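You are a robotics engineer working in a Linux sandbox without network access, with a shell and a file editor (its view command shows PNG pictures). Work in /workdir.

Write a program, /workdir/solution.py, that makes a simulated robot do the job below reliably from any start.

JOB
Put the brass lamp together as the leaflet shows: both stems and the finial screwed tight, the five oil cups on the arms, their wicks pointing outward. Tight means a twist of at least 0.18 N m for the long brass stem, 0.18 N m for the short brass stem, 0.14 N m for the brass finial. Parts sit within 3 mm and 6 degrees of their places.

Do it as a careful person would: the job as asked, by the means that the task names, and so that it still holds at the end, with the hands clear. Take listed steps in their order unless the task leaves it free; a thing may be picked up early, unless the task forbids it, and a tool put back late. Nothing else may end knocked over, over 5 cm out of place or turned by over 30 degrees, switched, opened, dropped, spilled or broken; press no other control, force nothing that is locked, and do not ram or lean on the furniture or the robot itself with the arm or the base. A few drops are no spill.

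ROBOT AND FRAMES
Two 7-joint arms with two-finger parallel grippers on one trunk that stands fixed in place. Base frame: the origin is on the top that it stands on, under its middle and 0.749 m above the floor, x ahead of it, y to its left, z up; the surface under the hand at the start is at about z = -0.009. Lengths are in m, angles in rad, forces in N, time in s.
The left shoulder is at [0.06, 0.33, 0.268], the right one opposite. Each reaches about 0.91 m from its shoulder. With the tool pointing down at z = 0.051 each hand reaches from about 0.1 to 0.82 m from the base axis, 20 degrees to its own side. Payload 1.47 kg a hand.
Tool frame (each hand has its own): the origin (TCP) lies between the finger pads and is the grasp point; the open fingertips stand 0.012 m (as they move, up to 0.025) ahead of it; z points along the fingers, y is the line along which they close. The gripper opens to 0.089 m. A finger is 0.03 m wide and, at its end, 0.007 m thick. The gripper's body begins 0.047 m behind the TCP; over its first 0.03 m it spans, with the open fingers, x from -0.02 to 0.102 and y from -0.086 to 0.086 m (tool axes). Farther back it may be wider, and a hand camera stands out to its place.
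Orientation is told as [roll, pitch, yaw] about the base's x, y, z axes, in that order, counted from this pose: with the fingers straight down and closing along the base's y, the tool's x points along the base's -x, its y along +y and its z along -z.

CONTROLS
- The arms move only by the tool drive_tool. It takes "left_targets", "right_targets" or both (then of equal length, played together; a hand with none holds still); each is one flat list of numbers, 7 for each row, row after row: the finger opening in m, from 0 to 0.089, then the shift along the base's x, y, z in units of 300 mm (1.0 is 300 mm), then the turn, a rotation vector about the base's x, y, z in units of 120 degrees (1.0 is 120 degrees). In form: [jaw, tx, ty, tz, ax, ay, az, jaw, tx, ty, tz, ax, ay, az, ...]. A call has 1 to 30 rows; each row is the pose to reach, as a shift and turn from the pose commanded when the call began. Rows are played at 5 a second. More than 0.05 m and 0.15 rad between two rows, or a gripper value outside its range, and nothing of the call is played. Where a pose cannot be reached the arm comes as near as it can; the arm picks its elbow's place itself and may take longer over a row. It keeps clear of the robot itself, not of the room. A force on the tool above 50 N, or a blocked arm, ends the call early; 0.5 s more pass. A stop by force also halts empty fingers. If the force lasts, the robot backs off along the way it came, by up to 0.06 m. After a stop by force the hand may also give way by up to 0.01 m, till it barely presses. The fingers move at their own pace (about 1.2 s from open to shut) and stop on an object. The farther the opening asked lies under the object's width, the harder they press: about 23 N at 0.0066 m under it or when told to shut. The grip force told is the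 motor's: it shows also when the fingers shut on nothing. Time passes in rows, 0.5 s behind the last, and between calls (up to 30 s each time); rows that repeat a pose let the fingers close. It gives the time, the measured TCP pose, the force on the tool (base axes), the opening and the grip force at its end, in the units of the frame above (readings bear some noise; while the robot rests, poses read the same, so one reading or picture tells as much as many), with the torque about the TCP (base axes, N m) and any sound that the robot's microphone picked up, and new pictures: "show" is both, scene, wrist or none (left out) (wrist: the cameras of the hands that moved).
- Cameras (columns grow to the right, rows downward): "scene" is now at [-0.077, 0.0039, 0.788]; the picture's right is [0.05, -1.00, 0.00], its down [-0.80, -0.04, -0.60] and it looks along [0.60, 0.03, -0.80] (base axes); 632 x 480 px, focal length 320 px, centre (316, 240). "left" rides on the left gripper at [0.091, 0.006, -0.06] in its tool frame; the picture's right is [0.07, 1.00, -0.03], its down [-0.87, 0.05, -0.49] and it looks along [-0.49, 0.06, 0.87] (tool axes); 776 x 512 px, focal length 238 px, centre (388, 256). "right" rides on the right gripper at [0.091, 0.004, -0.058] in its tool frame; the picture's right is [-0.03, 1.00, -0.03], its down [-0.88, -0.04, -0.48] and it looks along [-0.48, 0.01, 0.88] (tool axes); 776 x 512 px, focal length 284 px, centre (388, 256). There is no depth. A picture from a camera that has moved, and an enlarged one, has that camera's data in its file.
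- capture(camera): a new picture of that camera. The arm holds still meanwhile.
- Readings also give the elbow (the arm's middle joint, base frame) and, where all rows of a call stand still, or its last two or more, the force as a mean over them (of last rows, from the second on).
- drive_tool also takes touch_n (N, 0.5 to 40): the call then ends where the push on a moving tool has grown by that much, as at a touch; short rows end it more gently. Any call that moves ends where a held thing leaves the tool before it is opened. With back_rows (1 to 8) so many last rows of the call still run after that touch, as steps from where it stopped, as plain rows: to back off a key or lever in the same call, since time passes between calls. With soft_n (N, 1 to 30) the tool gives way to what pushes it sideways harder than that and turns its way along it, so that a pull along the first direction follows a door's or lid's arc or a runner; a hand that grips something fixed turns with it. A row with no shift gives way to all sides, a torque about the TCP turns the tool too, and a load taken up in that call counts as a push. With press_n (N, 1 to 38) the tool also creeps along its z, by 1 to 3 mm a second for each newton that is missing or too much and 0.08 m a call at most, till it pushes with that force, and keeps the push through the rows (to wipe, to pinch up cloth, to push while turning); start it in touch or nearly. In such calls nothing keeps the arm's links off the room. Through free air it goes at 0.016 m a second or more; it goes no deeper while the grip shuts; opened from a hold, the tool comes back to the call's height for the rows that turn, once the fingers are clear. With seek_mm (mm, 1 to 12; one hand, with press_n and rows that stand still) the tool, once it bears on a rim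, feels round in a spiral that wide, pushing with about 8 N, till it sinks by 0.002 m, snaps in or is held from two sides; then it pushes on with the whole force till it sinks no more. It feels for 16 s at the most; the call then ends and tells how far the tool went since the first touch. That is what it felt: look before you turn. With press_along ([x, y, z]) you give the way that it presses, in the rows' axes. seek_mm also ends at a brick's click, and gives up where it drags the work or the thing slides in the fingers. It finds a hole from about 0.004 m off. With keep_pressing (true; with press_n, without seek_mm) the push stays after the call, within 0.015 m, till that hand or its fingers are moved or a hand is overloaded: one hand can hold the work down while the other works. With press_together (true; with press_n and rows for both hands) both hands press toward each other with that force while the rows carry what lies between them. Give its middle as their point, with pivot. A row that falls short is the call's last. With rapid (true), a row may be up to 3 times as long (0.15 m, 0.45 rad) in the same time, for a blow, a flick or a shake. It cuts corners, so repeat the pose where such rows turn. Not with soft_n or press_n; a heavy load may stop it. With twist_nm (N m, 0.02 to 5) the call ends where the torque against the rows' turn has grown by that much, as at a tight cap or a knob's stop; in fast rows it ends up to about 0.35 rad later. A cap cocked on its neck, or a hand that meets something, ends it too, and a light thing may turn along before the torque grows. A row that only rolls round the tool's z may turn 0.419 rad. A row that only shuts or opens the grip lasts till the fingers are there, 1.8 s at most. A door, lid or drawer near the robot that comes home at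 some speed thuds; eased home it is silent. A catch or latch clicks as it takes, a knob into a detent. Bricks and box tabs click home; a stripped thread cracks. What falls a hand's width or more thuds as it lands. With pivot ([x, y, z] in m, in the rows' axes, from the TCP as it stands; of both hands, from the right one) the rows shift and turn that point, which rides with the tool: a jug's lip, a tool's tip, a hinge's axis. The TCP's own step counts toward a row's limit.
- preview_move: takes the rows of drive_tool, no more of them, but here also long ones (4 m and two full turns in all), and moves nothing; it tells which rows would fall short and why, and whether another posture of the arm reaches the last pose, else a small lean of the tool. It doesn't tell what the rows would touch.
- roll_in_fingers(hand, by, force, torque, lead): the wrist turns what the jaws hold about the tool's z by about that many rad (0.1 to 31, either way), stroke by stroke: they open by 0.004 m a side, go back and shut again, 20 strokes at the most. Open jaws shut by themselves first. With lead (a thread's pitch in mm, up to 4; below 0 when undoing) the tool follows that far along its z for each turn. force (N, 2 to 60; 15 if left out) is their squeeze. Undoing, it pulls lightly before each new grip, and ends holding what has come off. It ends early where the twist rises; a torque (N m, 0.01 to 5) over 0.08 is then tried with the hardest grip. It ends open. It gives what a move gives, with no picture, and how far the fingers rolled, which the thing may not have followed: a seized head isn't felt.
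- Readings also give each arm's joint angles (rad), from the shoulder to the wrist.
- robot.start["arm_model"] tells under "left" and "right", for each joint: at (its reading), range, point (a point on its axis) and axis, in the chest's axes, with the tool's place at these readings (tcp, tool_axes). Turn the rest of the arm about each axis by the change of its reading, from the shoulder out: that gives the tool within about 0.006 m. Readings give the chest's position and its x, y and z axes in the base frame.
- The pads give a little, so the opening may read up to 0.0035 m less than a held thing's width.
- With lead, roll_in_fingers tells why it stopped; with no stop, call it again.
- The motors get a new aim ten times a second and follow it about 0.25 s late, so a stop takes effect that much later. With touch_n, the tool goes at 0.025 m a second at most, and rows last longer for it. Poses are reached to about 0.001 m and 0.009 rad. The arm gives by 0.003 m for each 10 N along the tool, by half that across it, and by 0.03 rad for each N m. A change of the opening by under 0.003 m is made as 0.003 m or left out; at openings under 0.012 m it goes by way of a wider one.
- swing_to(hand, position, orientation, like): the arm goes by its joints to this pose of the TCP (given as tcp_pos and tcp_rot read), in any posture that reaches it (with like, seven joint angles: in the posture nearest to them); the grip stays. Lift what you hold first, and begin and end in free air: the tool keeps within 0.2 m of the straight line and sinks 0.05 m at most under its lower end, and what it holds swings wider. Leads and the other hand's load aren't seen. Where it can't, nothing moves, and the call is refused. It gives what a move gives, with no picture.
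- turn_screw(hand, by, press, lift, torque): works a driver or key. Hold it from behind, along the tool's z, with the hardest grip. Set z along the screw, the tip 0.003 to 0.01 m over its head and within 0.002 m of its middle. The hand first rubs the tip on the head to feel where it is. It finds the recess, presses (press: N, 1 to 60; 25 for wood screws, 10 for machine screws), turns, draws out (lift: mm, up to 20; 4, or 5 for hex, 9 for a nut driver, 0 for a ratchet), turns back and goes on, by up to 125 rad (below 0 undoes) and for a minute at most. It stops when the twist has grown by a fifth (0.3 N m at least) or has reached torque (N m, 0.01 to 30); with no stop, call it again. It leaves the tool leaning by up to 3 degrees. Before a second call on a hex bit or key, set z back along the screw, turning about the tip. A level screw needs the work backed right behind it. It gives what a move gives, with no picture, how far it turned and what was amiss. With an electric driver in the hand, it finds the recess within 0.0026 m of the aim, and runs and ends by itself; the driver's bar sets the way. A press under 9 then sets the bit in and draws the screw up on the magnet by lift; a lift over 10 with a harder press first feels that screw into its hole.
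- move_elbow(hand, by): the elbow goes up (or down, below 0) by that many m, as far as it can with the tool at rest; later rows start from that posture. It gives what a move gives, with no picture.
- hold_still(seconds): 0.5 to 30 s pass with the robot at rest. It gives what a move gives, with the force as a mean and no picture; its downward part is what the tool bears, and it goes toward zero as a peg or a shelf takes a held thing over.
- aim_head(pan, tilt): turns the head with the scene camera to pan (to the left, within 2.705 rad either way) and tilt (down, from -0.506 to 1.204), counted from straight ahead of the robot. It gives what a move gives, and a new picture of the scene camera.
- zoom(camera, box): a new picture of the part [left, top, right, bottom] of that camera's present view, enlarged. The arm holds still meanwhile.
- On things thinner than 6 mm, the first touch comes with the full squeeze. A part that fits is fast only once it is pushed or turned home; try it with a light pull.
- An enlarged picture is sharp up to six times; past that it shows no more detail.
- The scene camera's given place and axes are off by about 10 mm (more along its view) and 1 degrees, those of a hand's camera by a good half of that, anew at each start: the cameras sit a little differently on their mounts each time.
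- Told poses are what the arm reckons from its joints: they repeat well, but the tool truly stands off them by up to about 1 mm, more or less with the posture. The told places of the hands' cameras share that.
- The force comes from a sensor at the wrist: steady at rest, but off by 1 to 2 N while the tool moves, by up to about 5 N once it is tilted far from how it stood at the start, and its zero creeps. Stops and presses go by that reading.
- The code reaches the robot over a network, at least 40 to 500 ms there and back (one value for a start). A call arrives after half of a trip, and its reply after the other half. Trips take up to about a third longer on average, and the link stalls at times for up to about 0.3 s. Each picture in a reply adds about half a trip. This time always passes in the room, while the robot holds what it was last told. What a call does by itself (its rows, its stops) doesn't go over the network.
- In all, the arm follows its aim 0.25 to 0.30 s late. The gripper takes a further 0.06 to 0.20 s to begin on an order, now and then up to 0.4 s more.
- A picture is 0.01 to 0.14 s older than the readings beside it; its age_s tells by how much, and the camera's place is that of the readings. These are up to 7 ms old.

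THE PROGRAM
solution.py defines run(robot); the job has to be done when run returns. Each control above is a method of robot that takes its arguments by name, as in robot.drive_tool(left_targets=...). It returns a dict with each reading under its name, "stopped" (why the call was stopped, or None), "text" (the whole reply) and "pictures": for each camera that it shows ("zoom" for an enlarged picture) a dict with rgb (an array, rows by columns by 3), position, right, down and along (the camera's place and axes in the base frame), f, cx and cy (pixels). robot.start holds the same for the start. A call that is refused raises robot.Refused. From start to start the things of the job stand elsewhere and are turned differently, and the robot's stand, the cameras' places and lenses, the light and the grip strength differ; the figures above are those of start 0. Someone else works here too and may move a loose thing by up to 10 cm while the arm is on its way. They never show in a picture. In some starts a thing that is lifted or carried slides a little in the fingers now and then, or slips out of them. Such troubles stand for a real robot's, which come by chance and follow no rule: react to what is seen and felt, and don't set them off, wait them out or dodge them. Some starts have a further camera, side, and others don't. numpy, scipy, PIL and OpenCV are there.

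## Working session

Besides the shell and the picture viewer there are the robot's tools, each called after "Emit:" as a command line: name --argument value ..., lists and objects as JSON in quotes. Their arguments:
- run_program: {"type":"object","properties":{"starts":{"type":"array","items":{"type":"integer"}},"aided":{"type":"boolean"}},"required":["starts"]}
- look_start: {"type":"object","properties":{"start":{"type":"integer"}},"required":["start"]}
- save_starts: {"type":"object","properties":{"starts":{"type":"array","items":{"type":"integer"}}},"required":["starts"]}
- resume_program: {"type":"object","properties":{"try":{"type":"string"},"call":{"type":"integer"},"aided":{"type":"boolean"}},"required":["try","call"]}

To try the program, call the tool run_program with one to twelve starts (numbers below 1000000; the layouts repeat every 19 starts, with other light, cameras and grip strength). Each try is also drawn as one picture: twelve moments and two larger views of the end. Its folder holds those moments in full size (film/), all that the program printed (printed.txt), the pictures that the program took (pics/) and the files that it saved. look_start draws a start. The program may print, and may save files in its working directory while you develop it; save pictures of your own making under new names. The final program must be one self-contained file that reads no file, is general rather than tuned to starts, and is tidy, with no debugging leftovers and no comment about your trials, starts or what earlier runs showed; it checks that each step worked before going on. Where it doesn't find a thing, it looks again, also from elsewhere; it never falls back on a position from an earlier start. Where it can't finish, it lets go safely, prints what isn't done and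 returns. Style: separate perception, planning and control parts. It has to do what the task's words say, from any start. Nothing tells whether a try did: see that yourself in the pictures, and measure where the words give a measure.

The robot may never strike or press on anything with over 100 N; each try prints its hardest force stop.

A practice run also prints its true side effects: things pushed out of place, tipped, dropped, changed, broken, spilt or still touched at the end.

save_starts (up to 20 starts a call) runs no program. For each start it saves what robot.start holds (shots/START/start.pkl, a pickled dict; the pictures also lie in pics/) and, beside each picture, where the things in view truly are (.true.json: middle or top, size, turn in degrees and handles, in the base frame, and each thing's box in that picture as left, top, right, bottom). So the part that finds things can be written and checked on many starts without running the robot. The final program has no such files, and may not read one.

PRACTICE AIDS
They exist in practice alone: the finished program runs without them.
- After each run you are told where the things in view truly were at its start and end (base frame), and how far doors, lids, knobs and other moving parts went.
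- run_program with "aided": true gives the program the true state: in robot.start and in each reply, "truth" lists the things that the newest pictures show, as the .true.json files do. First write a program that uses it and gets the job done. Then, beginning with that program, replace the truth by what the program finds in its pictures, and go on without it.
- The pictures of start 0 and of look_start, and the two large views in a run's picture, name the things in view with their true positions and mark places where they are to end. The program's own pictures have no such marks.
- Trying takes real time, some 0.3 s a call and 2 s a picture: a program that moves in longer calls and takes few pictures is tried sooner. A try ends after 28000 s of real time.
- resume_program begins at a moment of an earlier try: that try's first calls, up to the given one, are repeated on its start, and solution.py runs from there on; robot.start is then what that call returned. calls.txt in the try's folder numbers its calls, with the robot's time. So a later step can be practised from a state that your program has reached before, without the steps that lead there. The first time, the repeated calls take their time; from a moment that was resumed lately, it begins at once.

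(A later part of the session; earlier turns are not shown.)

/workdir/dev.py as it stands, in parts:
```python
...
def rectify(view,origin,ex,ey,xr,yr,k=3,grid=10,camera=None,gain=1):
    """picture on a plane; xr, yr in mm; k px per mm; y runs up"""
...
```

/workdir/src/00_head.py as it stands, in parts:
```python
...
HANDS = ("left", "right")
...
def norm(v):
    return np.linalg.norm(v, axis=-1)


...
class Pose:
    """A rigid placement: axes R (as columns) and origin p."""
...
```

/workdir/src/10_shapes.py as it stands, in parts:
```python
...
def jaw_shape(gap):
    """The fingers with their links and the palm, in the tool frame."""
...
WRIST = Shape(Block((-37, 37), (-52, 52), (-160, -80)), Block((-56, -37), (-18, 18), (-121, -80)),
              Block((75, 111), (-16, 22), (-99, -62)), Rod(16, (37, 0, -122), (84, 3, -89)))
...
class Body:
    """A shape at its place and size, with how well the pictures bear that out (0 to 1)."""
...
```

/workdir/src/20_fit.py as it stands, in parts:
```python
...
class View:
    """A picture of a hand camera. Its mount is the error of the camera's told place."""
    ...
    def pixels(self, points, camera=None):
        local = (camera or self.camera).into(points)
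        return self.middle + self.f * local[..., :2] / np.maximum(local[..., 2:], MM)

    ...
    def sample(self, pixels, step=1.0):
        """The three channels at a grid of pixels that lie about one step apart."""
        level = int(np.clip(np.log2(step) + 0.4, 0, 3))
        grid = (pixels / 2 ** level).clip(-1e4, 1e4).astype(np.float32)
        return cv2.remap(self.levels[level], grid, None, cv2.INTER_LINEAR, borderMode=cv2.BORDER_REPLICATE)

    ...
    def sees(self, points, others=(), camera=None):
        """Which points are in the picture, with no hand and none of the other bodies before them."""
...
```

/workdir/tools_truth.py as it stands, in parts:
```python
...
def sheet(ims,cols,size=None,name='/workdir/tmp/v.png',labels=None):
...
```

Emit:
run_program --starts '[21,22,26,27,29,30,31,35,13]' --aided true

```text
start 21: the program ran to its end; ended at 63 s after 32 calls; force stops 0; side effects: none; picture: runs/016_start21/film.png
truly, at the start (base frame, m): brass lamp foot middle [0.681, 0.017, 0.027], turned 171.0 degrees; brass drip dish middle [0.5, -0.409, 0.005], turned 73.0 degrees; brass collar middle [0.647, -0.384, 0.002], turned 10.0 degrees; brass arm wheel middle [0.592, 0.299, 0.004], turned 50.0 degrees; brass oil cup middle [0.733, 0.165, 0.013], turned -84.0 degrees; brass oil cup middle [0.676, 0.194, 0.013], turned -84.0 degrees; brass oil cup middle [0.627, 0.154, 0.013], turned -84.0 degrees; brass oil cup middle [0.57, 0.183, 0.013], turned -84.0 degrees; brass oil cup middle [0.508, 0.216, 0.01], turned -145.0 degrees; long brass stem middle [0.458, -0.127, 0.006], turned 156.0 degrees; short brass stem middle [0.527, -0.275, 0.008], turned 80.0 degrees; brass finial middle [0.595, -0.171, 0.003], turned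 -61.0 degrees; brass lamp leaflet middle [0.257, -0.022, 0.124], turned 87.0 degrees; red cup tray middle [0.617, 0.247, 0.001], turned 96.0 degrees; teal t-shirt middle [0.382, 0.532, 0.023], its own corners (two of the hem, then the upper outer ends) [[0.385, 0.611, -0.007], [0.387, 0.539, -0.008], [0.279, 0.492, -0.008], [0.464, 0.579, -0.008]], the middle of its top edge [0.352, 0.451, -0.004], 20% lying open; red stem tray middle [0.561, -0.346, -0.002], turned 101.0 degrees
truly, at the end (base frame, m): brass lamp foot middle [0.681, 0.017, 0.027], turned 171.0 degrees; brass drip dish middle [0.5, -0.409, 0.005], turned 73.0 degrees; brass collar middle [0.647, -0.384, 0.002], turned 10.0 degrees; brass arm wheel middle [0.592, 0.299, 0.004], turned 50.0 degrees; brass oil cup middle [0.733, 0.165, 0.013], turned -84.0 degrees; brass oil cup middle [0.676, 0.194, 0.013], turned -84.0 degrees; brass oil cup middle [0.627, 0.154, 0.013], turned -84.0 degrees; brass oil cup middle [0.57, 0.183, 0.013], turned -84.0 degrees; brass oil cup middle [0.508, 0.216, 0.01], turned -145.0 degrees; long brass stem middle [0.458, -0.127, 0.006], turned 156.0 degrees; short brass stem middle [0.527, -0.275, 0.008], turned 80.0 degrees; brass finial middle [0.595, -0.171, 0.003], turned -61.0 degrees; red stem tray middle [0.561, -0.346, -0.002], turned 101.0 degrees; teal t-shirt middle [0.382, 0.532, 0.023], its own corners (two of the hem, then the upper outer ends) [[0.385, 0.611, -0.007], [0.387, 0.539, -0.008], [0.279, 0.492, -0.008], [0.464, 0.579, -0.008]], the middle of its top edge [0.352, 0.451, -0.004], 20% lying open; red cup tray middle [0.617, 0.247, 0.001], turned 96.0 degrees

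start 22: the program ran to its end; ended at 50 s after 32 calls; force stops 0; side effects: none; picture: runs/016_start22/film.png
truly, at the start (base frame, m): brass lamp foot middle [0.49, 0.024, 0.025], turned -168.0 degrees; brass drip dish middle [0.462, -0.324, 0.003], turned 36.0 degrees; brass collar middle [0.573, -0.352, 0.0], turned -33.0 degrees; brass arm wheel middle [0.593, 0.308, 0.002], turned -48.0 degrees; brass oil cup middle [0.675, 0.2, 0.012], turned -80.0 degrees; brass oil cup middle [0.619, 0.224, 0.012], turned -80.0 degrees; brass oil cup middle [0.575, 0.182, 0.012], turned -80.0 degrees; brass oil cup middle [0.519, 0.206, 0.012], turned -80.0 degrees; brass oil cup middle [0.454, 0.246, 0.004], turned -179.0 degrees; long brass stem middle [0.401, -0.119, 0.005], turned 3.0 degrees; short brass stem middle [0.506, -0.115, 0.003], turned 72.0 degrees; brass finial middle [0.538, -0.241, 0.005], turned 19.0 degrees; red cup tray middle [0.559, 0.271, 0.0], turned 100.0 degrees; teal t-shirt middle [0.344, 0.555, 0.022], its own corners (two of the hem, then the upper outer ends) [[0.349, 0.634, -0.008], [0.349, 0.561, -0.008], [0.241, 0.518, -0.009], [0.427, 0.6, -0.009]], the middle of its top edge [0.312, 0.475, -0.005], 20% lying open; brass lamp leaflet middle [0.224, 0.128, 0.123], turned 78.0 degrees; red stem tray middle [0.532, -0.305, -0.003], turned 73.0 degrees
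truly, at the end (base frame, m): brass lamp foot middle [0.49, 0.024, 0.025], turned -168.0 degrees; brass drip dish middle [0.462, -0.324, 0.003], turned 36.0 degrees; brass collar middle [0.573, -0.352, 0.0], turned -33.0 degrees; brass arm wheel middle [0.593, 0.308, 0.002], turned -48.0 degrees; brass oil cup middle [0.675, 0.2, 0.012], turned -80.0 degrees; brass oil cup middle [0.619, 0.224, 0.012], turned -80.0 degrees; brass oil cup middle [0.575, 0.182, 0.012], turned -80.0 degrees; brass oil cup middle [0.519, 0.206, 0.012], turned -80.0 degrees; brass oil cup middle [0.454, 0.246, 0.004], turned -179.0 degrees; long brass stem middle [0.401, -0.119, 0.005], turned 3.0 degrees; short brass stem middle [0.506, -0.115, 0.003], turned 72.0 degrees; brass finial middle [0.538, -0.241, 0.005], turned 19.0 degrees; red stem tray middle [0.532, -0.305, -0.003], turned 73.0 degrees; red cup tray middle [0.559, 0.271, 0.0], turned 100.0 degrees; teal t-shirt middle [0.344, 0.555, 0.022], its own corners (two of the hem, then the upper outer ends) [[0.349, 0.634, -0.008], [0.349, 0.561, -0.008], [0.241, 0.518, -0.009], [0.427, 0.6, -0.009]], the middle of its top edge [0.312, 0.475, -0.005], 20% lying open; brass lamp leaflet middle [0.224, 0.128, 0.123], turned 78.0 degrees

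start 26: the program ran to its end; ended at 50 s after 31 calls; force stops 0; side effects: none; picture: runs/016_start26/film.png
truly, at the start (base frame, m): brass lamp foot middle [0.584, 0.039, 0.027], turned 93.0 degrees; brass drip dish middle [0.464, -0.284, 0.006], turned -54.0 degrees; brass collar middle [0.578, -0.292, 0.003], turned -6.0 degrees; brass arm wheel middle [0.541, 0.398, 0.006], turned 131.0 degrees; brass oil cup middle [0.642, 0.223, 0.014], turned -84.0 degrees; brass oil cup middle [0.588, 0.251, 0.014], turned -84.0 degrees; brass oil cup middle [0.54, 0.212, 0.014], turned -84.0 degrees; brass oil cup middle [0.485, 0.241, 0.014], turned -84.0 degrees; brass oil cup middle [0.404, 0.225, 0.006], turned 144.0 degrees; long brass stem middle [0.382, -0.083, 0.007], turned -17.0 degrees; short brass stem middle [0.535, -0.175, 0.009], turned 26.0 degrees; brass finial middle [0.592, -0.067, 0.004], turned 32.0 degrees; brass lamp leaflet middle [0.192, -0.063, 0.125], turned 92.0 degrees; red stem tray middle [0.519, -0.264, 0.0], turned 87.0 degrees; red cup tray middle [0.531, 0.303, 0.002], turned 96.0 degrees; teal t-shirt middle [0.246, 0.559, 0.024], its own corners (two of the hem, then the upper outer ends) [[0.239, 0.638, -0.006], [0.25, 0.567, -0.006], [0.149, 0.508, -0.006], [0.321, 0.616, -0.006]], the middle of its top edge [0.225, 0.475, -0.003], 20% lying open
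truly, at the end (base frame, m): brass lamp foot middle [0.584, 0.039, 0.027], turned 93.0 degrees; brass drip dish middle [0.464, -0.284, 0.006], turned -54.0 degrees; brass collar middle [0.578, -0.292, 0.003], turned -6.0 degrees; brass arm wheel middle [0.541, 0.398, 0.006], turned 131.0 degrees; brass oil cup middle [0.642, 0.223, 0.014], turned -84.0 degrees; brass oil cup middle [0.588, 0.251, 0.014], turned -84.0 degrees; brass oil cup middle [0.54, 0.212, 0.014], turned -84.0 degrees; brass oil cup middle [0.485, 0.241, 0.014], turned -84.0 degrees; brass oil cup middle [0.404, 0.225, 0.006], turned 144.0 degrees; long brass stem middle [0.382, -0.083, 0.007], turned -17.0 degrees; short brass stem middle [0.535, -0.175, 0.009], turned 26.0 degrees; brass finial middle [0.592, -0.067, 0.004], turned 32.0 degrees; red cup tray middle [0.531, 0.303, 0.002], turned 96.0 degrees; red stem tray middle [0.519, -0.264, 0.0], turned 87.0 degrees; teal t-shirt middle [0.246, 0.559, 0.024], its own corners (two of the hem, then the upper outer ends) [[0.239, 0.638, -0.006], [0.25, 0.567, -0.006], [0.149, 0.508, -0.006], [0.321, 0.616, -0.006]], the middle of its top edge [0.225, 0.475, -0.003], 20% lying open

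start 27: the program ran to its end; ended at 53 s after 30 calls; force stops 0; side effects: none; picture: runs/016_start27/film.png
truly, at the start (base frame, m): brass lamp foot middle [0.528, 0.134, 0.031], turned -43.0 degrees; brass drip dish middle [0.528, -0.255, 0.008], turned 74.0 degrees; brass collar middle [0.68, -0.214, 0.005], turned 58.0 degrees; brass arm wheel middle [0.444, 0.45, 0.007], turned -160.0 degrees; brass oil cup middle [0.618, 0.359, 0.017], turned -71.0 degrees; brass oil cup middle [0.553, 0.375, 0.017], turned -88.0 degrees; brass oil cup middle [0.514, 0.323, 0.017], turned -71.0 degrees; brass oil cup middle [0.449, 0.339, 0.017], turned -71.0 degrees; brass oil cup middle [0.357, 0.379, 0.013], turned -59.0 degrees; long brass stem middle [0.491, -0.003, 0.009], turned -132.0 degrees; short brass stem middle [0.518, -0.02, 0.007], turned -74.0 degrees; brass finial middle [0.4, -0.055, 0.006], turned 17.0 degrees; brass lamp leaflet middle [0.218, 0.022, 0.126], turned 91.0 degrees; red cup tray middle [0.482, 0.415, 0.004], turned 109.0 degrees; red stem tray middle [0.583, -0.19, 0.001], turned 103.0 degrees; teal t-shirt middle [0.217, 0.618, 0.025], its own corners (two of the hem, then the upper outer ends) [[0.203, 0.696, -0.005], [0.22, 0.625, -0.005], [0.125, 0.558, -0.006], [0.287, 0.681, -0.006]], the middle of its top edge [0.205, 0.532, -0.002], 20% lying open
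truly, at the end (base frame, m): brass lamp foot middle [0.528, 0.134, 0.031], turned -43.0 degrees; brass drip dish middle [0.528, -0.255, 0.008], turned 74.0 degrees; brass collar middle [0.68, -0.214, 0.005], turned 58.0 degrees; brass arm wheel middle [0.444, 0.45, 0.007], turned -160.0 degrees; brass oil cup middle [0.618, 0.359, 0.017], turned -71.0 degrees; brass oil cup middle [0.553, 0.375, 0.017], turned -88.0 degrees; brass oil cup middle [0.514, 0.323, 0.017], turned -71.0 degrees; brass oil cup middle [0.449, 0.339, 0.017], turned -71.0 degrees; brass oil cup middle [0.357, 0.379, 0.013], turned -59.0 degrees; long brass stem middle [0.491, -0.003, 0.009], turned -132.0 degrees; short brass stem middle [0.518, -0.02, 0.007], turned -74.0 degrees; brass finial middle [0.4, -0.055, 0.006], turned 17.0 degrees; red cup tray middle [0.482, 0.415, 0.004], turned 109.0 degrees; red stem tray middle [0.583, -0.19, 0.001], turned 103.0 degrees

start 29: the program ran to its end; ended at 55 s after 32 calls; force stops 0; side effects: none; picture: runs/016_start29/film.png
truly, at the start (base frame, m): brass lamp foot middle [0.572, 0.023, 0.037], turned -28.0 degrees; brass drip dish middle [0.374, -0.331, 0.013], turned 59.0 degrees; brass collar middle [0.51, -0.376, 0.01], turned -21.0 degrees; brass arm wheel middle [0.533, 0.334, 0.012], turned -8.0 degrees; brass oil cup middle [0.66, 0.218, 0.023], turned -71.0 degrees; brass oil cup middle [0.594, 0.234, 0.023], turned -71.0 degrees; brass oil cup middle [0.553, 0.18, 0.023], turned -71.0 degrees; brass oil cup middle [0.487, 0.197, 0.023], turned -71.0 degrees; brass oil cup middle [0.362, 0.254, 0.01], turned 6.0 degrees; long brass stem middle [0.479, -0.103, 0.015], turned -120.0 degrees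; short brass stem middle [0.545, -0.238, 0.042], turned -138.0 degrees; brass finial middle [0.485, -0.3, 0.016], turned -123.0 degrees; red cup tray middle [0.52, 0.275, 0.009], turned 109.0 degrees; brass lamp leaflet middle [0.199, 0.05, 0.131], turned 84.0 degrees; red stem tray middle [0.459, -0.297, 0.007], turned 76.0 degrees; teal t-shirt middle [0.312, 0.583, 0.031], its own corners (two of the hem, then the upper outer ends) [[0.316, 0.662, 0.0], [0.317, 0.59, 0.0], [0.21, 0.544, 0.0], [0.394, 0.63, 0.0]], the middle of its top edge [0.282, 0.502, 0.004], 20% lying open
truly, at the end (base frame, m): brass lamp foot middle [0.572, 0.023, 0.037], turned -28.0 degrees; brass drip dish middle [0.374, -0.331, 0.013], turned 59.0 degrees; brass collar middle [0.51, -0.376, 0.01], turned -21.0 degrees; brass arm wheel middle [0.533, 0.334, 0.012], turned -8.0 degrees; brass oil cup middle [0.66, 0.218, 0.023], turned -71.0 degrees; brass oil cup middle [0.594, 0.234, 0.023], turned -71.0 degrees; brass oil cup middle [0.553, 0.18, 0.023], turned -71.0 degrees; brass oil cup middle [0.487, 0.197, 0.023], turned -71.0 degrees; brass oil cup middle [0.362, 0.254, 0.01], turned 6.0 degrees; long brass stem middle [0.479, -0.103, 0.015], turned -120.0 degrees; short brass stem middle [0.545, -0.238, 0.042], turned -138.0 degrees; brass finial middle [0.485, -0.3, 0.016], turned -123.0 degrees; red stem tray middle [0.459, -0.297, 0.007], turned 76.0 degrees; red cup tray middle [0.52, 0.275, 0.009], turned 109.0 degrees; teal t-shirt middle [0.312, 0.583, 0.031], its own corners (two of the hem, then the upper outer ends) [[0.316, 0.662, 0.0], [0.317, 0.59, 0.0], [0.21, 0.544, 0.0], [0.394, 0.63, 0.0]], the middle of its top edge [0.282, 0.502, 0.004], 20% lying open

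start 30: the program ran to its end; ended at 53 s after 31 calls; force stops 0; side effects: none; picture: runs/016_start30/film.png
truly, at the start (base frame, m): brass lamp foot middle [0.574, 0.097, 0.035], turned 124.0 degrees; brass drip dish middle [0.528, -0.298, 0.011], turned -74.0 degrees; brass collar middle [0.629, -0.239, 0.008], turned 92.0 degrees; brass arm wheel middle [0.485, 0.504, 0.01], turned -19.0 degrees; brass oil cup middle [0.59, 0.222, 0.021], turned -105.0 degrees; brass oil cup middle [0.545, 0.273, 0.021], turned -105.0 degrees; brass oil cup middle [0.48, 0.251, 0.021], turned -105.0 degrees; brass oil cup middle [0.435, 0.302, 0.021], turned -105.0 degrees; brass oil cup middle [0.337, 0.288, 0.018], turned 77.0 degrees; long brass stem middle [0.644, -0.18, 0.017], turned 130.0 degrees; short brass stem middle [0.611, -0.05, 0.011], turned -43.0 degrees; brass finial middle [0.531, -0.015, 0.009], turned 167.0 degrees; red cup tray middle [0.506, 0.348, 0.007], turned 75.0 degrees; brass lamp leaflet middle [0.214, 0.014, 0.129], turned 87.0 degrees; red stem tray middle [0.564, -0.237, 0.005], turned 101.0 degrees; teal t-shirt middle [0.228, 0.61, 0.029], its own corners (two of the hem, then the upper outer ends) [[0.216, 0.688, -0.002], [0.231, 0.617, -0.002], [0.134, 0.552, -0.002], [0.3, 0.671, -0.002]], the middle of its top edge [0.213, 0.524, 0.002], 20% lying open
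truly, at the end (base frame, m): brass lamp foot middle [0.574, 0.097, 0.035], turned 124.0 degrees; brass drip dish middle [0.528, -0.298, 0.011], turned -74.0 degrees; brass collar middle [0.629, -0.239, 0.008], turned 92.0 degrees; brass arm wheel middle [0.485, 0.504, 0.01], turned -19.0 degrees; brass oil cup middle [0.59, 0.222, 0.021], turned -105.0 degrees; brass oil cup middle [0.545, 0.273, 0.021], turned -105.0 degrees; brass oil cup middle [0.48, 0.251, 0.021], turned -105.0 degrees; brass oil cup middle [0.435, 0.302, 0.021], turned -105.0 degrees; brass oil cup middle [0.337, 0.288, 0.018], turned 77.0 degrees; long brass stem middle [0.644, -0.18, 0.017], turned 130.0 degrees; short brass stem middle [0.611, -0.05, 0.011], turned -43.0 degrees; brass finial middle [0.531, -0.015, 0.009], turned 167.0 degrees; red cup tray middle [0.506, 0.348, 0.007], turned 75.0 degrees; red stem tray middle [0.564, -0.237, 0.005], turned 101.0 degrees; teal t-shirt middle [0.228, 0.61, 0.029], its own corners (two of the hem, then the upper outer ends) [[0.216, 0.688, -0.002], [0.231, 0.617, -0.002], [0.134, 0.552, -0.002], [0.3, 0.671, -0.002]], the middle of its top edge [0.213, 0.524, 0.002], 20% lying open

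start 31: the program ran to its end; ended at 51 s after 32 calls; force stops 0; side effects: none; picture: runs/016_start31/film.png
truly, at the start (base frame, m): brass lamp foot middle [0.465, -0.039, 0.032], turned 167.0 degrees; brass drip dish middle [0.413, -0.438, 0.008], turned 137.0 degrees; brass collar middle [0.56, -0.423, 0.005], turned 34.0 degrees; brass arm wheel middle [0.477, 0.256, 0.007], turned 5.0 degrees; brass oil cup middle [0.577, 0.1, 0.017], turned -103.0 degrees; brass oil cup middle [0.526, 0.143, 0.017], turned -97.0 degrees; brass oil cup middle [0.466, 0.113, 0.017], turned -95.0 degrees; brass oil cup middle [0.415, 0.156, 0.017], turned -97.0 degrees; brass oil cup middle [0.361, 0.298, 0.006], turned 128.0 degrees; long brass stem middle [0.556, -0.188, 0.039], turned -129.0 degrees; short brass stem middle [0.395, -0.159, 0.007], turned 101.0 degrees; brass finial middle [0.515, -0.378, 0.01], turned -178.0 degrees; red cup tray middle [0.478, 0.211, 0.004], turned 83.0 degrees; brass lamp leaflet middle [0.172, 0.001, 0.127], turned 86.0 degrees; red stem tray middle [0.487, -0.377, 0.002], turned 86.0 degrees
truly, at the end (base frame, m): brass lamp foot middle [0.465, -0.039, 0.032], turned 167.0 degrees; brass drip dish middle [0.413, -0.438, 0.008], turned 137.0 degrees; brass collar middle [0.56, -0.423, 0.005], turned 34.0 degrees; brass arm wheel middle [0.477, 0.256, 0.007], turned 5.0 degrees; brass oil cup middle [0.577, 0.1, 0.017], turned -103.0 degrees; brass oil cup middle [0.526, 0.143, 0.017], turned -97.0 degrees; brass oil cup middle [0.466, 0.113, 0.017], turned -95.0 degrees; brass oil cup middle [0.415, 0.156, 0.017], turned -97.0 degrees; brass oil cup middle [0.361, 0.298, 0.006], turned 128.0 degrees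; long brass stem middle [0.556, -0.188, 0.039], turned -129.0 degrees; short brass stem middle [0.395, -0.159, 0.007], turned 101.0 degrees; brass finial middle [0.515, -0.378, 0.01], turned -178.0 degrees; red stem tray middle [0.487, -0.377, 0.002], turned 86.0 degrees; red cup tray middle [0.478, 0.211, 0.004], turned 83.0 degrees; teal t-shirt middle [0.251, 0.502, 0.026], its own corners (two of the hem, then the upper outer ends) [[0.25, 0.582, -0.005], [0.256, 0.509, -0.005], [0.151, 0.457, -0.005], [0.33, 0.555, -0.005]], the middle of its top edge [0.226, 0.42, -0.001], 20% lying open

start 35: the program ran to its end; ended at 51 s after 32 calls; force stops 0; side effects: none; picture: runs/016_start35/film.png
truly, at the start (base frame, m): brass lamp foot middle [0.603, -0.005, 0.038], turned -8.0 degrees; brass drip dish middle [0.421, -0.372, 0.014], turned 35.0 degrees; brass collar middle [0.554, -0.342, 0.011], turned -120.0 degrees; brass arm wheel middle [0.52, 0.33, 0.013], turned -121.0 degrees; brass oil cup middle [0.647, 0.191, 0.023], turned -91.0 degrees; brass oil cup middle [0.592, 0.229, 0.023], turned -93.0 degrees; brass oil cup middle [0.534, 0.193, 0.023], turned -91.0 degrees; brass oil cup middle [0.478, 0.232, 0.023], turned -91.0 degrees; brass oil cup middle [0.401, 0.236, 0.02], turned 33.0 degrees; long brass stem middle [0.472, -0.113, 0.016], turned -4.0 degrees; short brass stem middle [0.588, -0.276, 0.017], turned -101.0 degrees; brass finial middle [0.556, -0.136, 0.012], turned -79.0 degrees; red cup tray middle [0.536, 0.293, 0.01], turned 89.0 degrees; brass lamp leaflet middle [0.2, -0.04, 0.132], turned 88.0 degrees; red stem tray middle [0.493, -0.308, 0.007], turned 92.0 degrees; teal t-shirt middle [0.314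, 0.562, 0.031], its own corners (two of the hem, then the upper outer ends) [[0.316, 0.641, 0.001], [0.319, 0.569, 0.001], [0.212, 0.52, 0.0], [0.395, 0.611, 0.0]], the middle of its top edge [0.285, 0.48, 0.004], 20% lying open
truly, at the end (base frame, m): brass lamp foot middle [0.603, -0.005, 0.038], turned -8.0 degrees; brass drip dish middle [0.421, -0.372, 0.014], turned 35.0 degrees; brass collar middle [0.554, -0.342, 0.011], turned -120.0 degrees; brass arm wheel middle [0.52, 0.33, 0.013], turned -121.0 degrees; brass oil cup middle [0.647, 0.191, 0.023], turned -91.0 degrees; brass oil cup middle [0.592, 0.229, 0.023], turned -93.0 degrees; brass oil cup middle [0.534, 0.193, 0.023], turned -91.0 degrees; brass oil cup middle [0.478, 0.232, 0.023], turned -91.0 degrees; brass oil cup middle [0.401, 0.236, 0.02], turned 33.0 degrees; long brass stem middle [0.472, -0.113, 0.016], turned -4.0 degrees; short brass stem middle [0.588, -0.276, 0.017], turned -101.0 degrees; brass finial middle [0.556, -0.136, 0.012], turned -79.0 degrees; red stem tray middle [0.493, -0.308, 0.007], turned 92.0 degrees; red cup tray middle [0.536, 0.293, 0.01], turned 89.0 degrees; teal t-shirt middle [0.314, 0.562, 0.031], its own corners (two of the hem, then the upper outer ends) [[0.316, 0.641, 0.001], [0.319, 0.569, 0.001], [0.212, 0.52, 0.0], [0.395, 0.611, 0.0]], the middle of its top edge [0.285, 0.48, 0.004], 20% lying open

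start 13: the program ran to its end; ended at 56 s after 31 calls; force stops 0; side effects: none; picture: runs/016_start13/film.png
truly, at the start (base frame, m): brass lamp foot middle [0.596, 0.091, 0.033], turned 73.0 degrees; brass drip dish middle [0.491, -0.263, 0.009], turned -61.0 degrees; brass collar middle [0.658, -0.276, 0.006], turned -59.0 degrees; brass arm wheel middle [0.571, 0.367, 0.008], turned 30.0 degrees; brass oil cup middle [0.704, 0.264, 0.019], turned -75.0 degrees; brass oil cup middle [0.639, 0.285, 0.019], turned -75.0 degrees; brass oil cup middle [0.594, 0.234, 0.019], turned -75.0 degrees; brass oil cup middle [0.529, 0.255, 0.019], turned -75.0 degrees; brass oil cup middle [0.455, 0.35, 0.008], turned -63.0 degrees; long brass stem middle [0.458, -0.037, 0.011], turned -11.0 degrees; short brass stem middle [0.651, -0.205, 0.013], turned 165.0 degrees; brass finial middle [0.591, -0.029, 0.008], turned 17.0 degrees; brass lamp leaflet middle [0.253, -0.014, 0.128], turned 94.0 degrees; red cup tray middle [0.568, 0.33, 0.005], turned 105.0 degrees; teal t-shirt middle [0.323, 0.634, 0.027], its own corners (two of the hem, then the upper outer ends) [[0.319, 0.713, -0.004], [0.327, 0.641, -0.004], [0.225, 0.585, -0.004], [0.4, 0.688, -0.004]], the middle of its top edge [0.301, 0.55, 0.0], 20% lying open; red stem tray middle [0.569, -0.224, 0.003], turned 86.0 degrees
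truly, at the end (base frame, m): brass lamp foot middle [0.596, 0.091, 0.033], turned 73.0 degrees; brass drip dish middle [0.491, -0.263, 0.009], turned -61.0 degrees; brass collar middle [0.658, -0.276, 0.006], turned -59.0 degrees; brass arm wheel middle [0.571, 0.367, 0.008], turned 30.0 degrees; brass oil cup middle [0.704, 0.264, 0.019], turned -75.0 degrees; brass oil cup middle [0.639, 0.285, 0.019], turned -75.0 degrees; brass oil cup middle [0.594, 0.234, 0.019], turned -75.0 degrees; brass oil cup middle [0.529, 0.255, 0.019], turned -75.0 degrees; brass oil cup middle [0.455, 0.35, 0.008], turned -63.0 degrees; long brass stem middle [0.458, -0.037, 0.011], turned -11.0 degrees; short brass stem middle [0.651, -0.205, 0.013], turned 165.0 degrees; brass finial middle [0.591, -0.029, 0.008], turned 17.0 degrees; red cup tray middle [0.568, 0.33, 0.005], turned 105.0 degrees; red stem tray middle [0.569, -0.224, 0.003], turned 86.0 degrees; teal t-shirt middle [0.323, 0.634, 0.027], its own corners (two of the hem, then the upper outer ends) [[0.319, 0.713, -0.004], [0.327, 0.641, -0.004], [0.225, 0.585, -0.004], [0.4, 0.688, -0.004]], the middle of its top edge [0.301, 0.55, 0.0], 20% lying open
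```

```bash
cd /workdir && cat >> dev.py <<'E'
SURVEYS={int(d.split('start')[1].split('/')[0]):d for d in sorted(glob.glob('/workdir/runs/01[46]_start*/data.pkl'))}
def survey(n):
    S=pickle.load(open(SURVEYS[n],'rb')); mounts={h:Pose() for h in HANDS}; views=[]; T=[]
    for s in S:
        a,b=Pose(s['pose'][1],s['pose'][0]),Pose(s['other'][1],s['other'][0])
        views.append(View(s['cam'],s['h'],mounts,[Body('hand',jaw_shape(.088),a),Body('hand',jaw_shape(.088),b),Body('hand',WRIST,b)]))
        for t in s['truth']:
            if not any(o['name']==t['name'] and norm(np.subtract(o['centre'],t['centre']))<.004 for o in T): T.append(t)
    return views,T
E
cat > tmp/a.py <<'E'
exec(open('/workdir/dev.py').read())
V,T=survey(27)
sheet([v.rgb for v in V],3,(560,370))
E
rm -f tmp/v.png; python tmp/a.py
```

```text
(no output)
```

View /workdir/tmp/v.png

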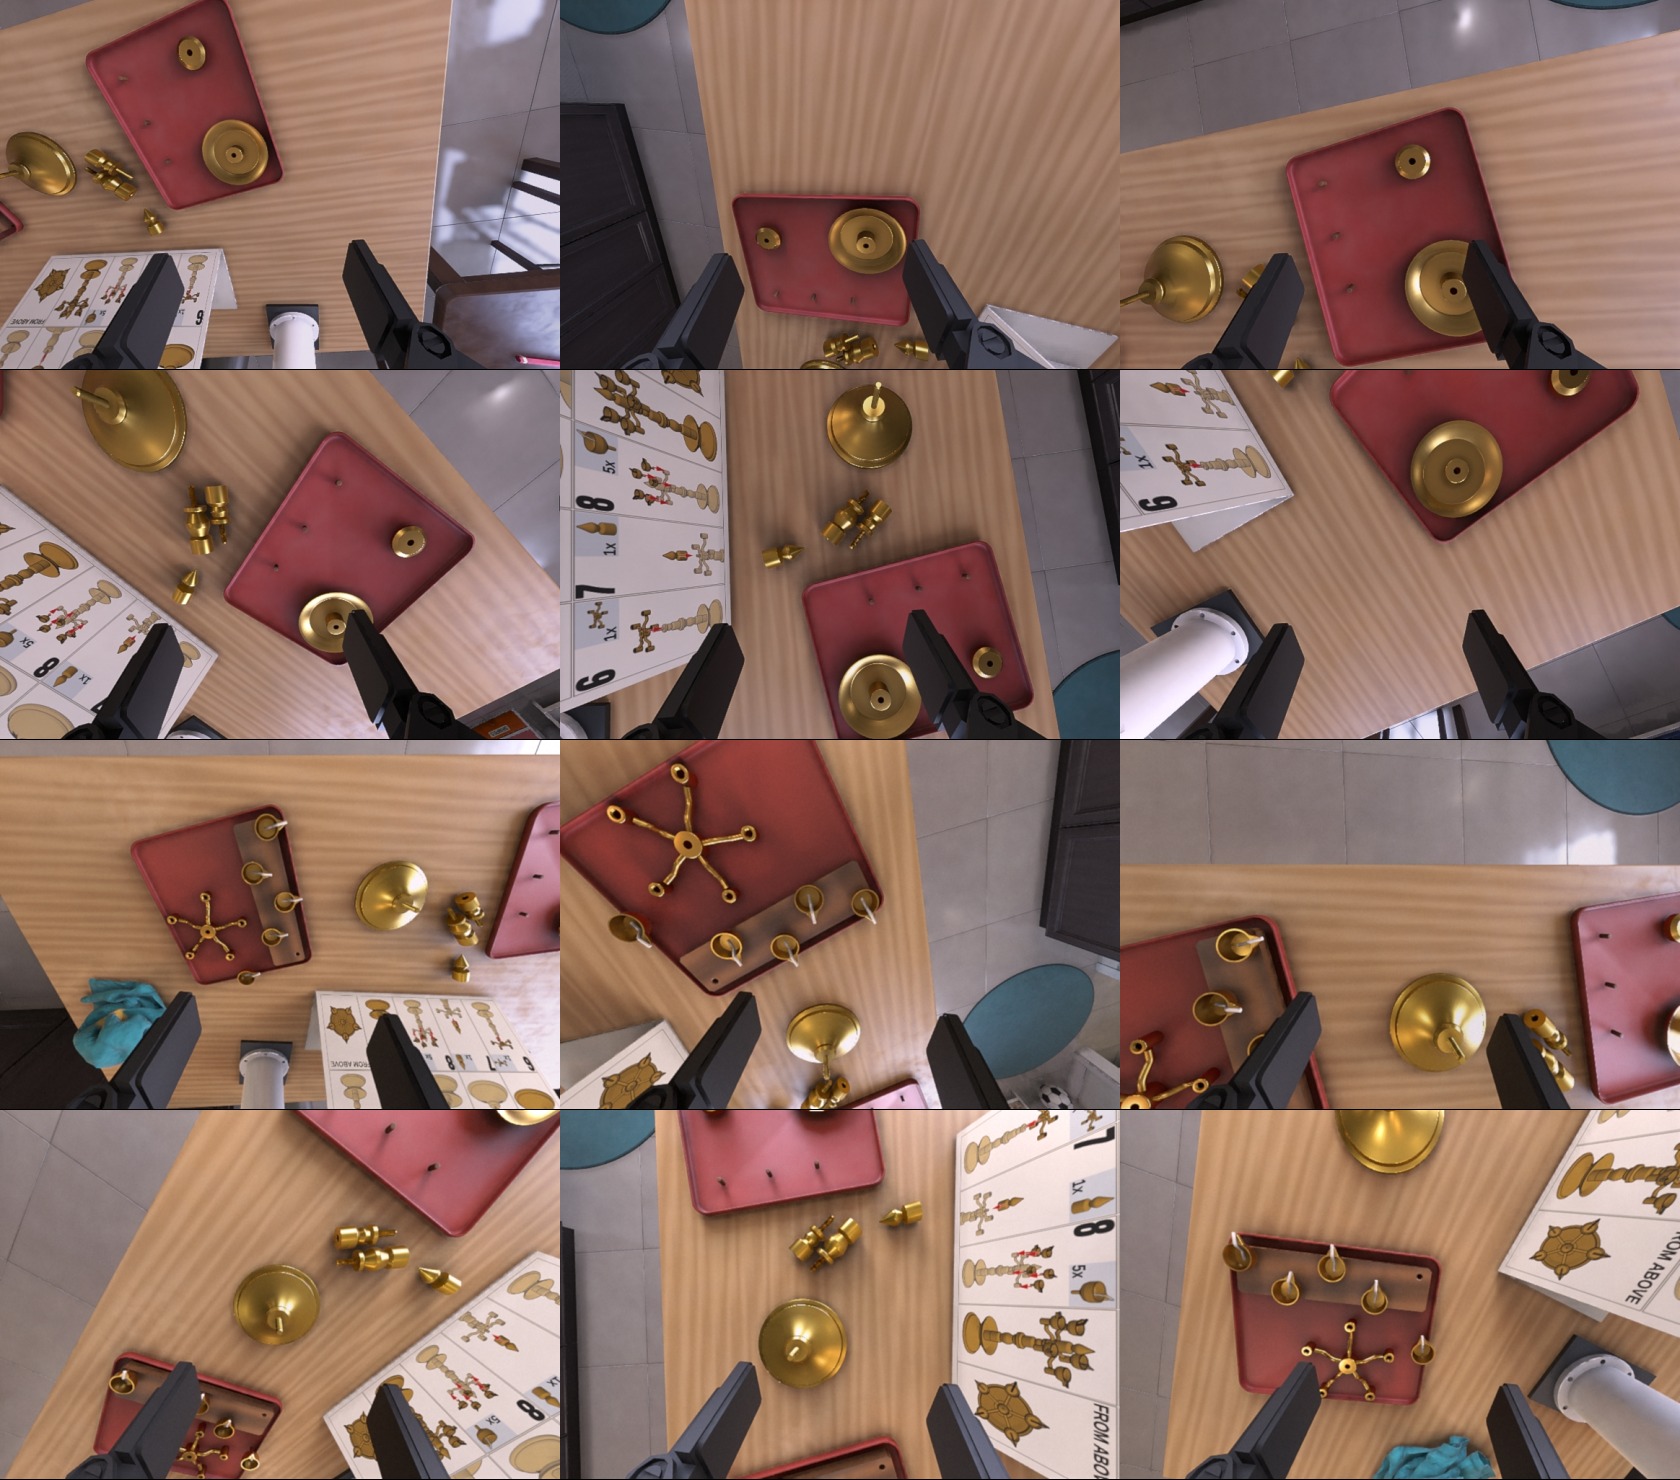

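```bash
cd /workdir && cat > tmp/a.py <<'E'
exec(open('/workdir/dev.py').read())
import warnings; warnings.simplefilter('ignore')
ims=[]
X,Y=np.meshgrid(np.arange(.8,.2,-.003),np.arange(.65,-.6,-.003),indexing='ij')
for n in SURVEYS:
    V,T=survey(n)
    P=np.dstack([X,Y,X*0+.008]); C=[]
    for v in V:
        c=v.sample(v.pixels(P),2); ok=v.sees(P.reshape(-1,3)).reshape(X.shape); c[~ok]=np.nan; C.append(c)
    C=np.array(C)
    for h in HANDS:
        I=[i for i,v in enumerate(V) if v.hand==h]; c=C[I][:,(X>.35)&(X<.72)].reshape(-1,3); c=c[~np.isnan(c[:,0])]
        c=c[c[:,2]<np.percentile(c[:,2],25)+.15]; m=np.median(c,0); print(n,h,m.round(2),end=' | '); C[I]-=m
    print()
    M=np.nan_to_num(np.nanmedian(C,0))
    ims.append(np.dstack([128+M[...,2]*200,128+M[...,1]*250,128+M[...,0]*60]).clip(0,255).astype(np.uint8))
sheet(ims,2,(700,336),labels=list(SURVEYS))
E
rm -f tmp/v.png; time python tmp/a.py
```

```text
0 left [5.12 0.38 0.24] | 0 right [5.12 0.46 0.21] | 
13 left [5.11 0.3  0.21] | 13 right [5.01 0.43 0.24] | 
21 left [5.14 0.13 0.33] | 21 right [5.07 0.18 0.29] | 
22 left [4.98 0.27 0.15] | 22 right [5.01 0.28 0.18] | 
26 left [5.14 0.15 0.21] | 26 right [5.09 0.11 0.26] | 
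27 left [5.06 0.26 0.25] | 27 right [4.98 0.17 0.24] | 
29 left [5.16 0.24 0.32] | 29 right [5.2  0.18 0.27] | 
30 left [5.08 0.2  0.11] | 30 right [5.04 0.23 0.27] | 
31 left [5.11 0.19 0.35] | 31 right [5.12 0.09 0.31] | 
35 left [5.15 0.18 0.29] | 35 right [5.12 0.12 0.35] | 
real	0m17.941s
user	0m17.675s
sys	0m0.415s
```

View /workdir/tmp/v.png

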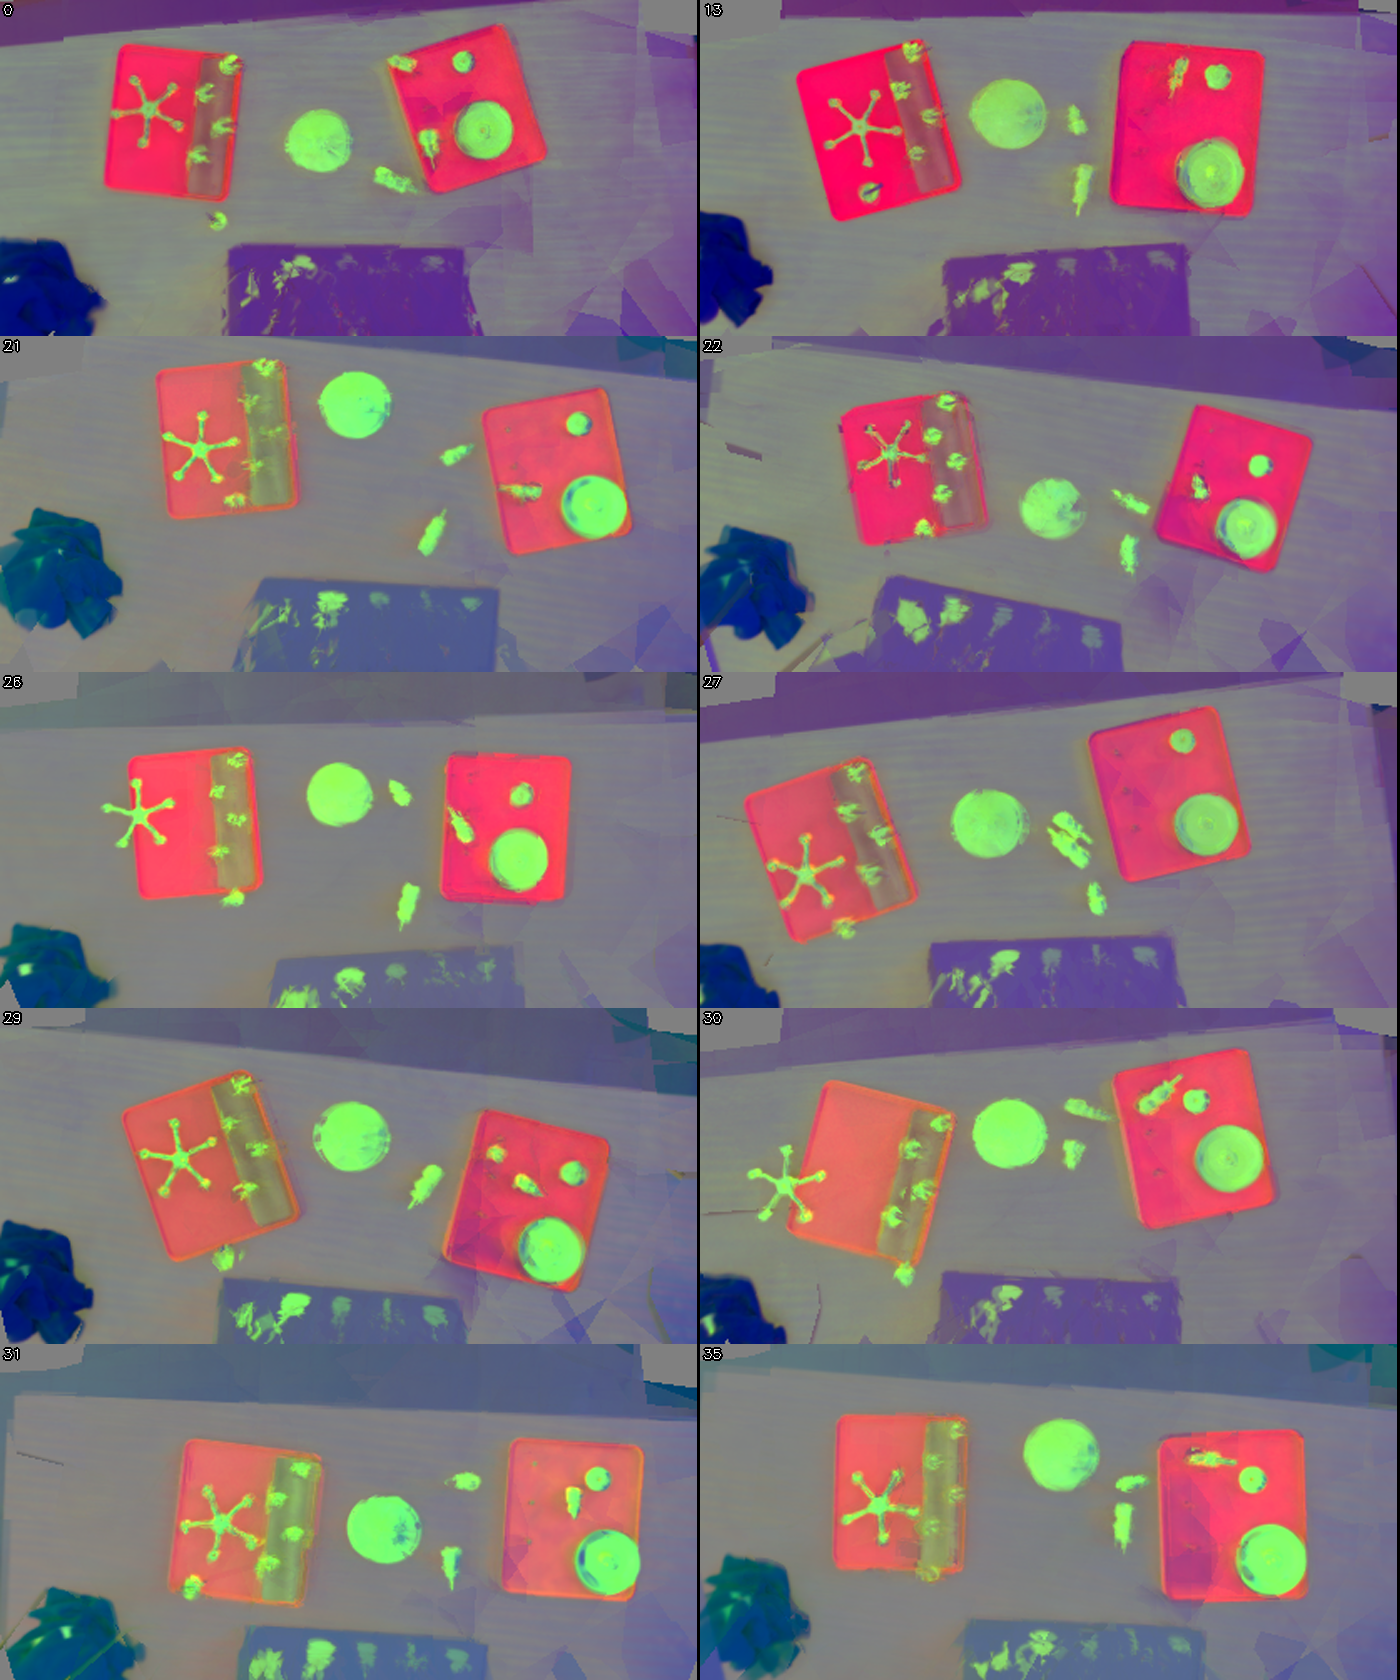

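```bash
cd /workdir && cat > tmp/a.py <<'E'
exec(open('/workdir/dev.py').read())
ims=[]
for n in (35,21,26,31,13):
    V,T=survey(n); cups=np.array([t['centre'] for t in T if 'oil cup' in t['name']]); c=cups.mean(0)
    for i in (7,11):
        v=V[i]; im=rectify(v,c,np.array([1.,0,0]),np.array([0,1.,0]),(-150,150),(-60,60),1.3,grid=1000)
        f=cv2.GaussianBlur(im.astype(np.float32),(0,0),.7); y=np.log((f[...,1]+12)/(f[...,2]+12))
        t={35:.18,21:.13,26:.15,31:.19,13:.3}[n]
        ims+=[im,cv2.applyColorMap((np.floor(((y-t)*10).clip(0,10))*25).astype(np.uint8),cv2.COLORMAP_JET)[...,::-1]]
sheet(ims,4)
E
rm -f tmp/v.png; python tmp/a.py
```

```text
(no output)
```

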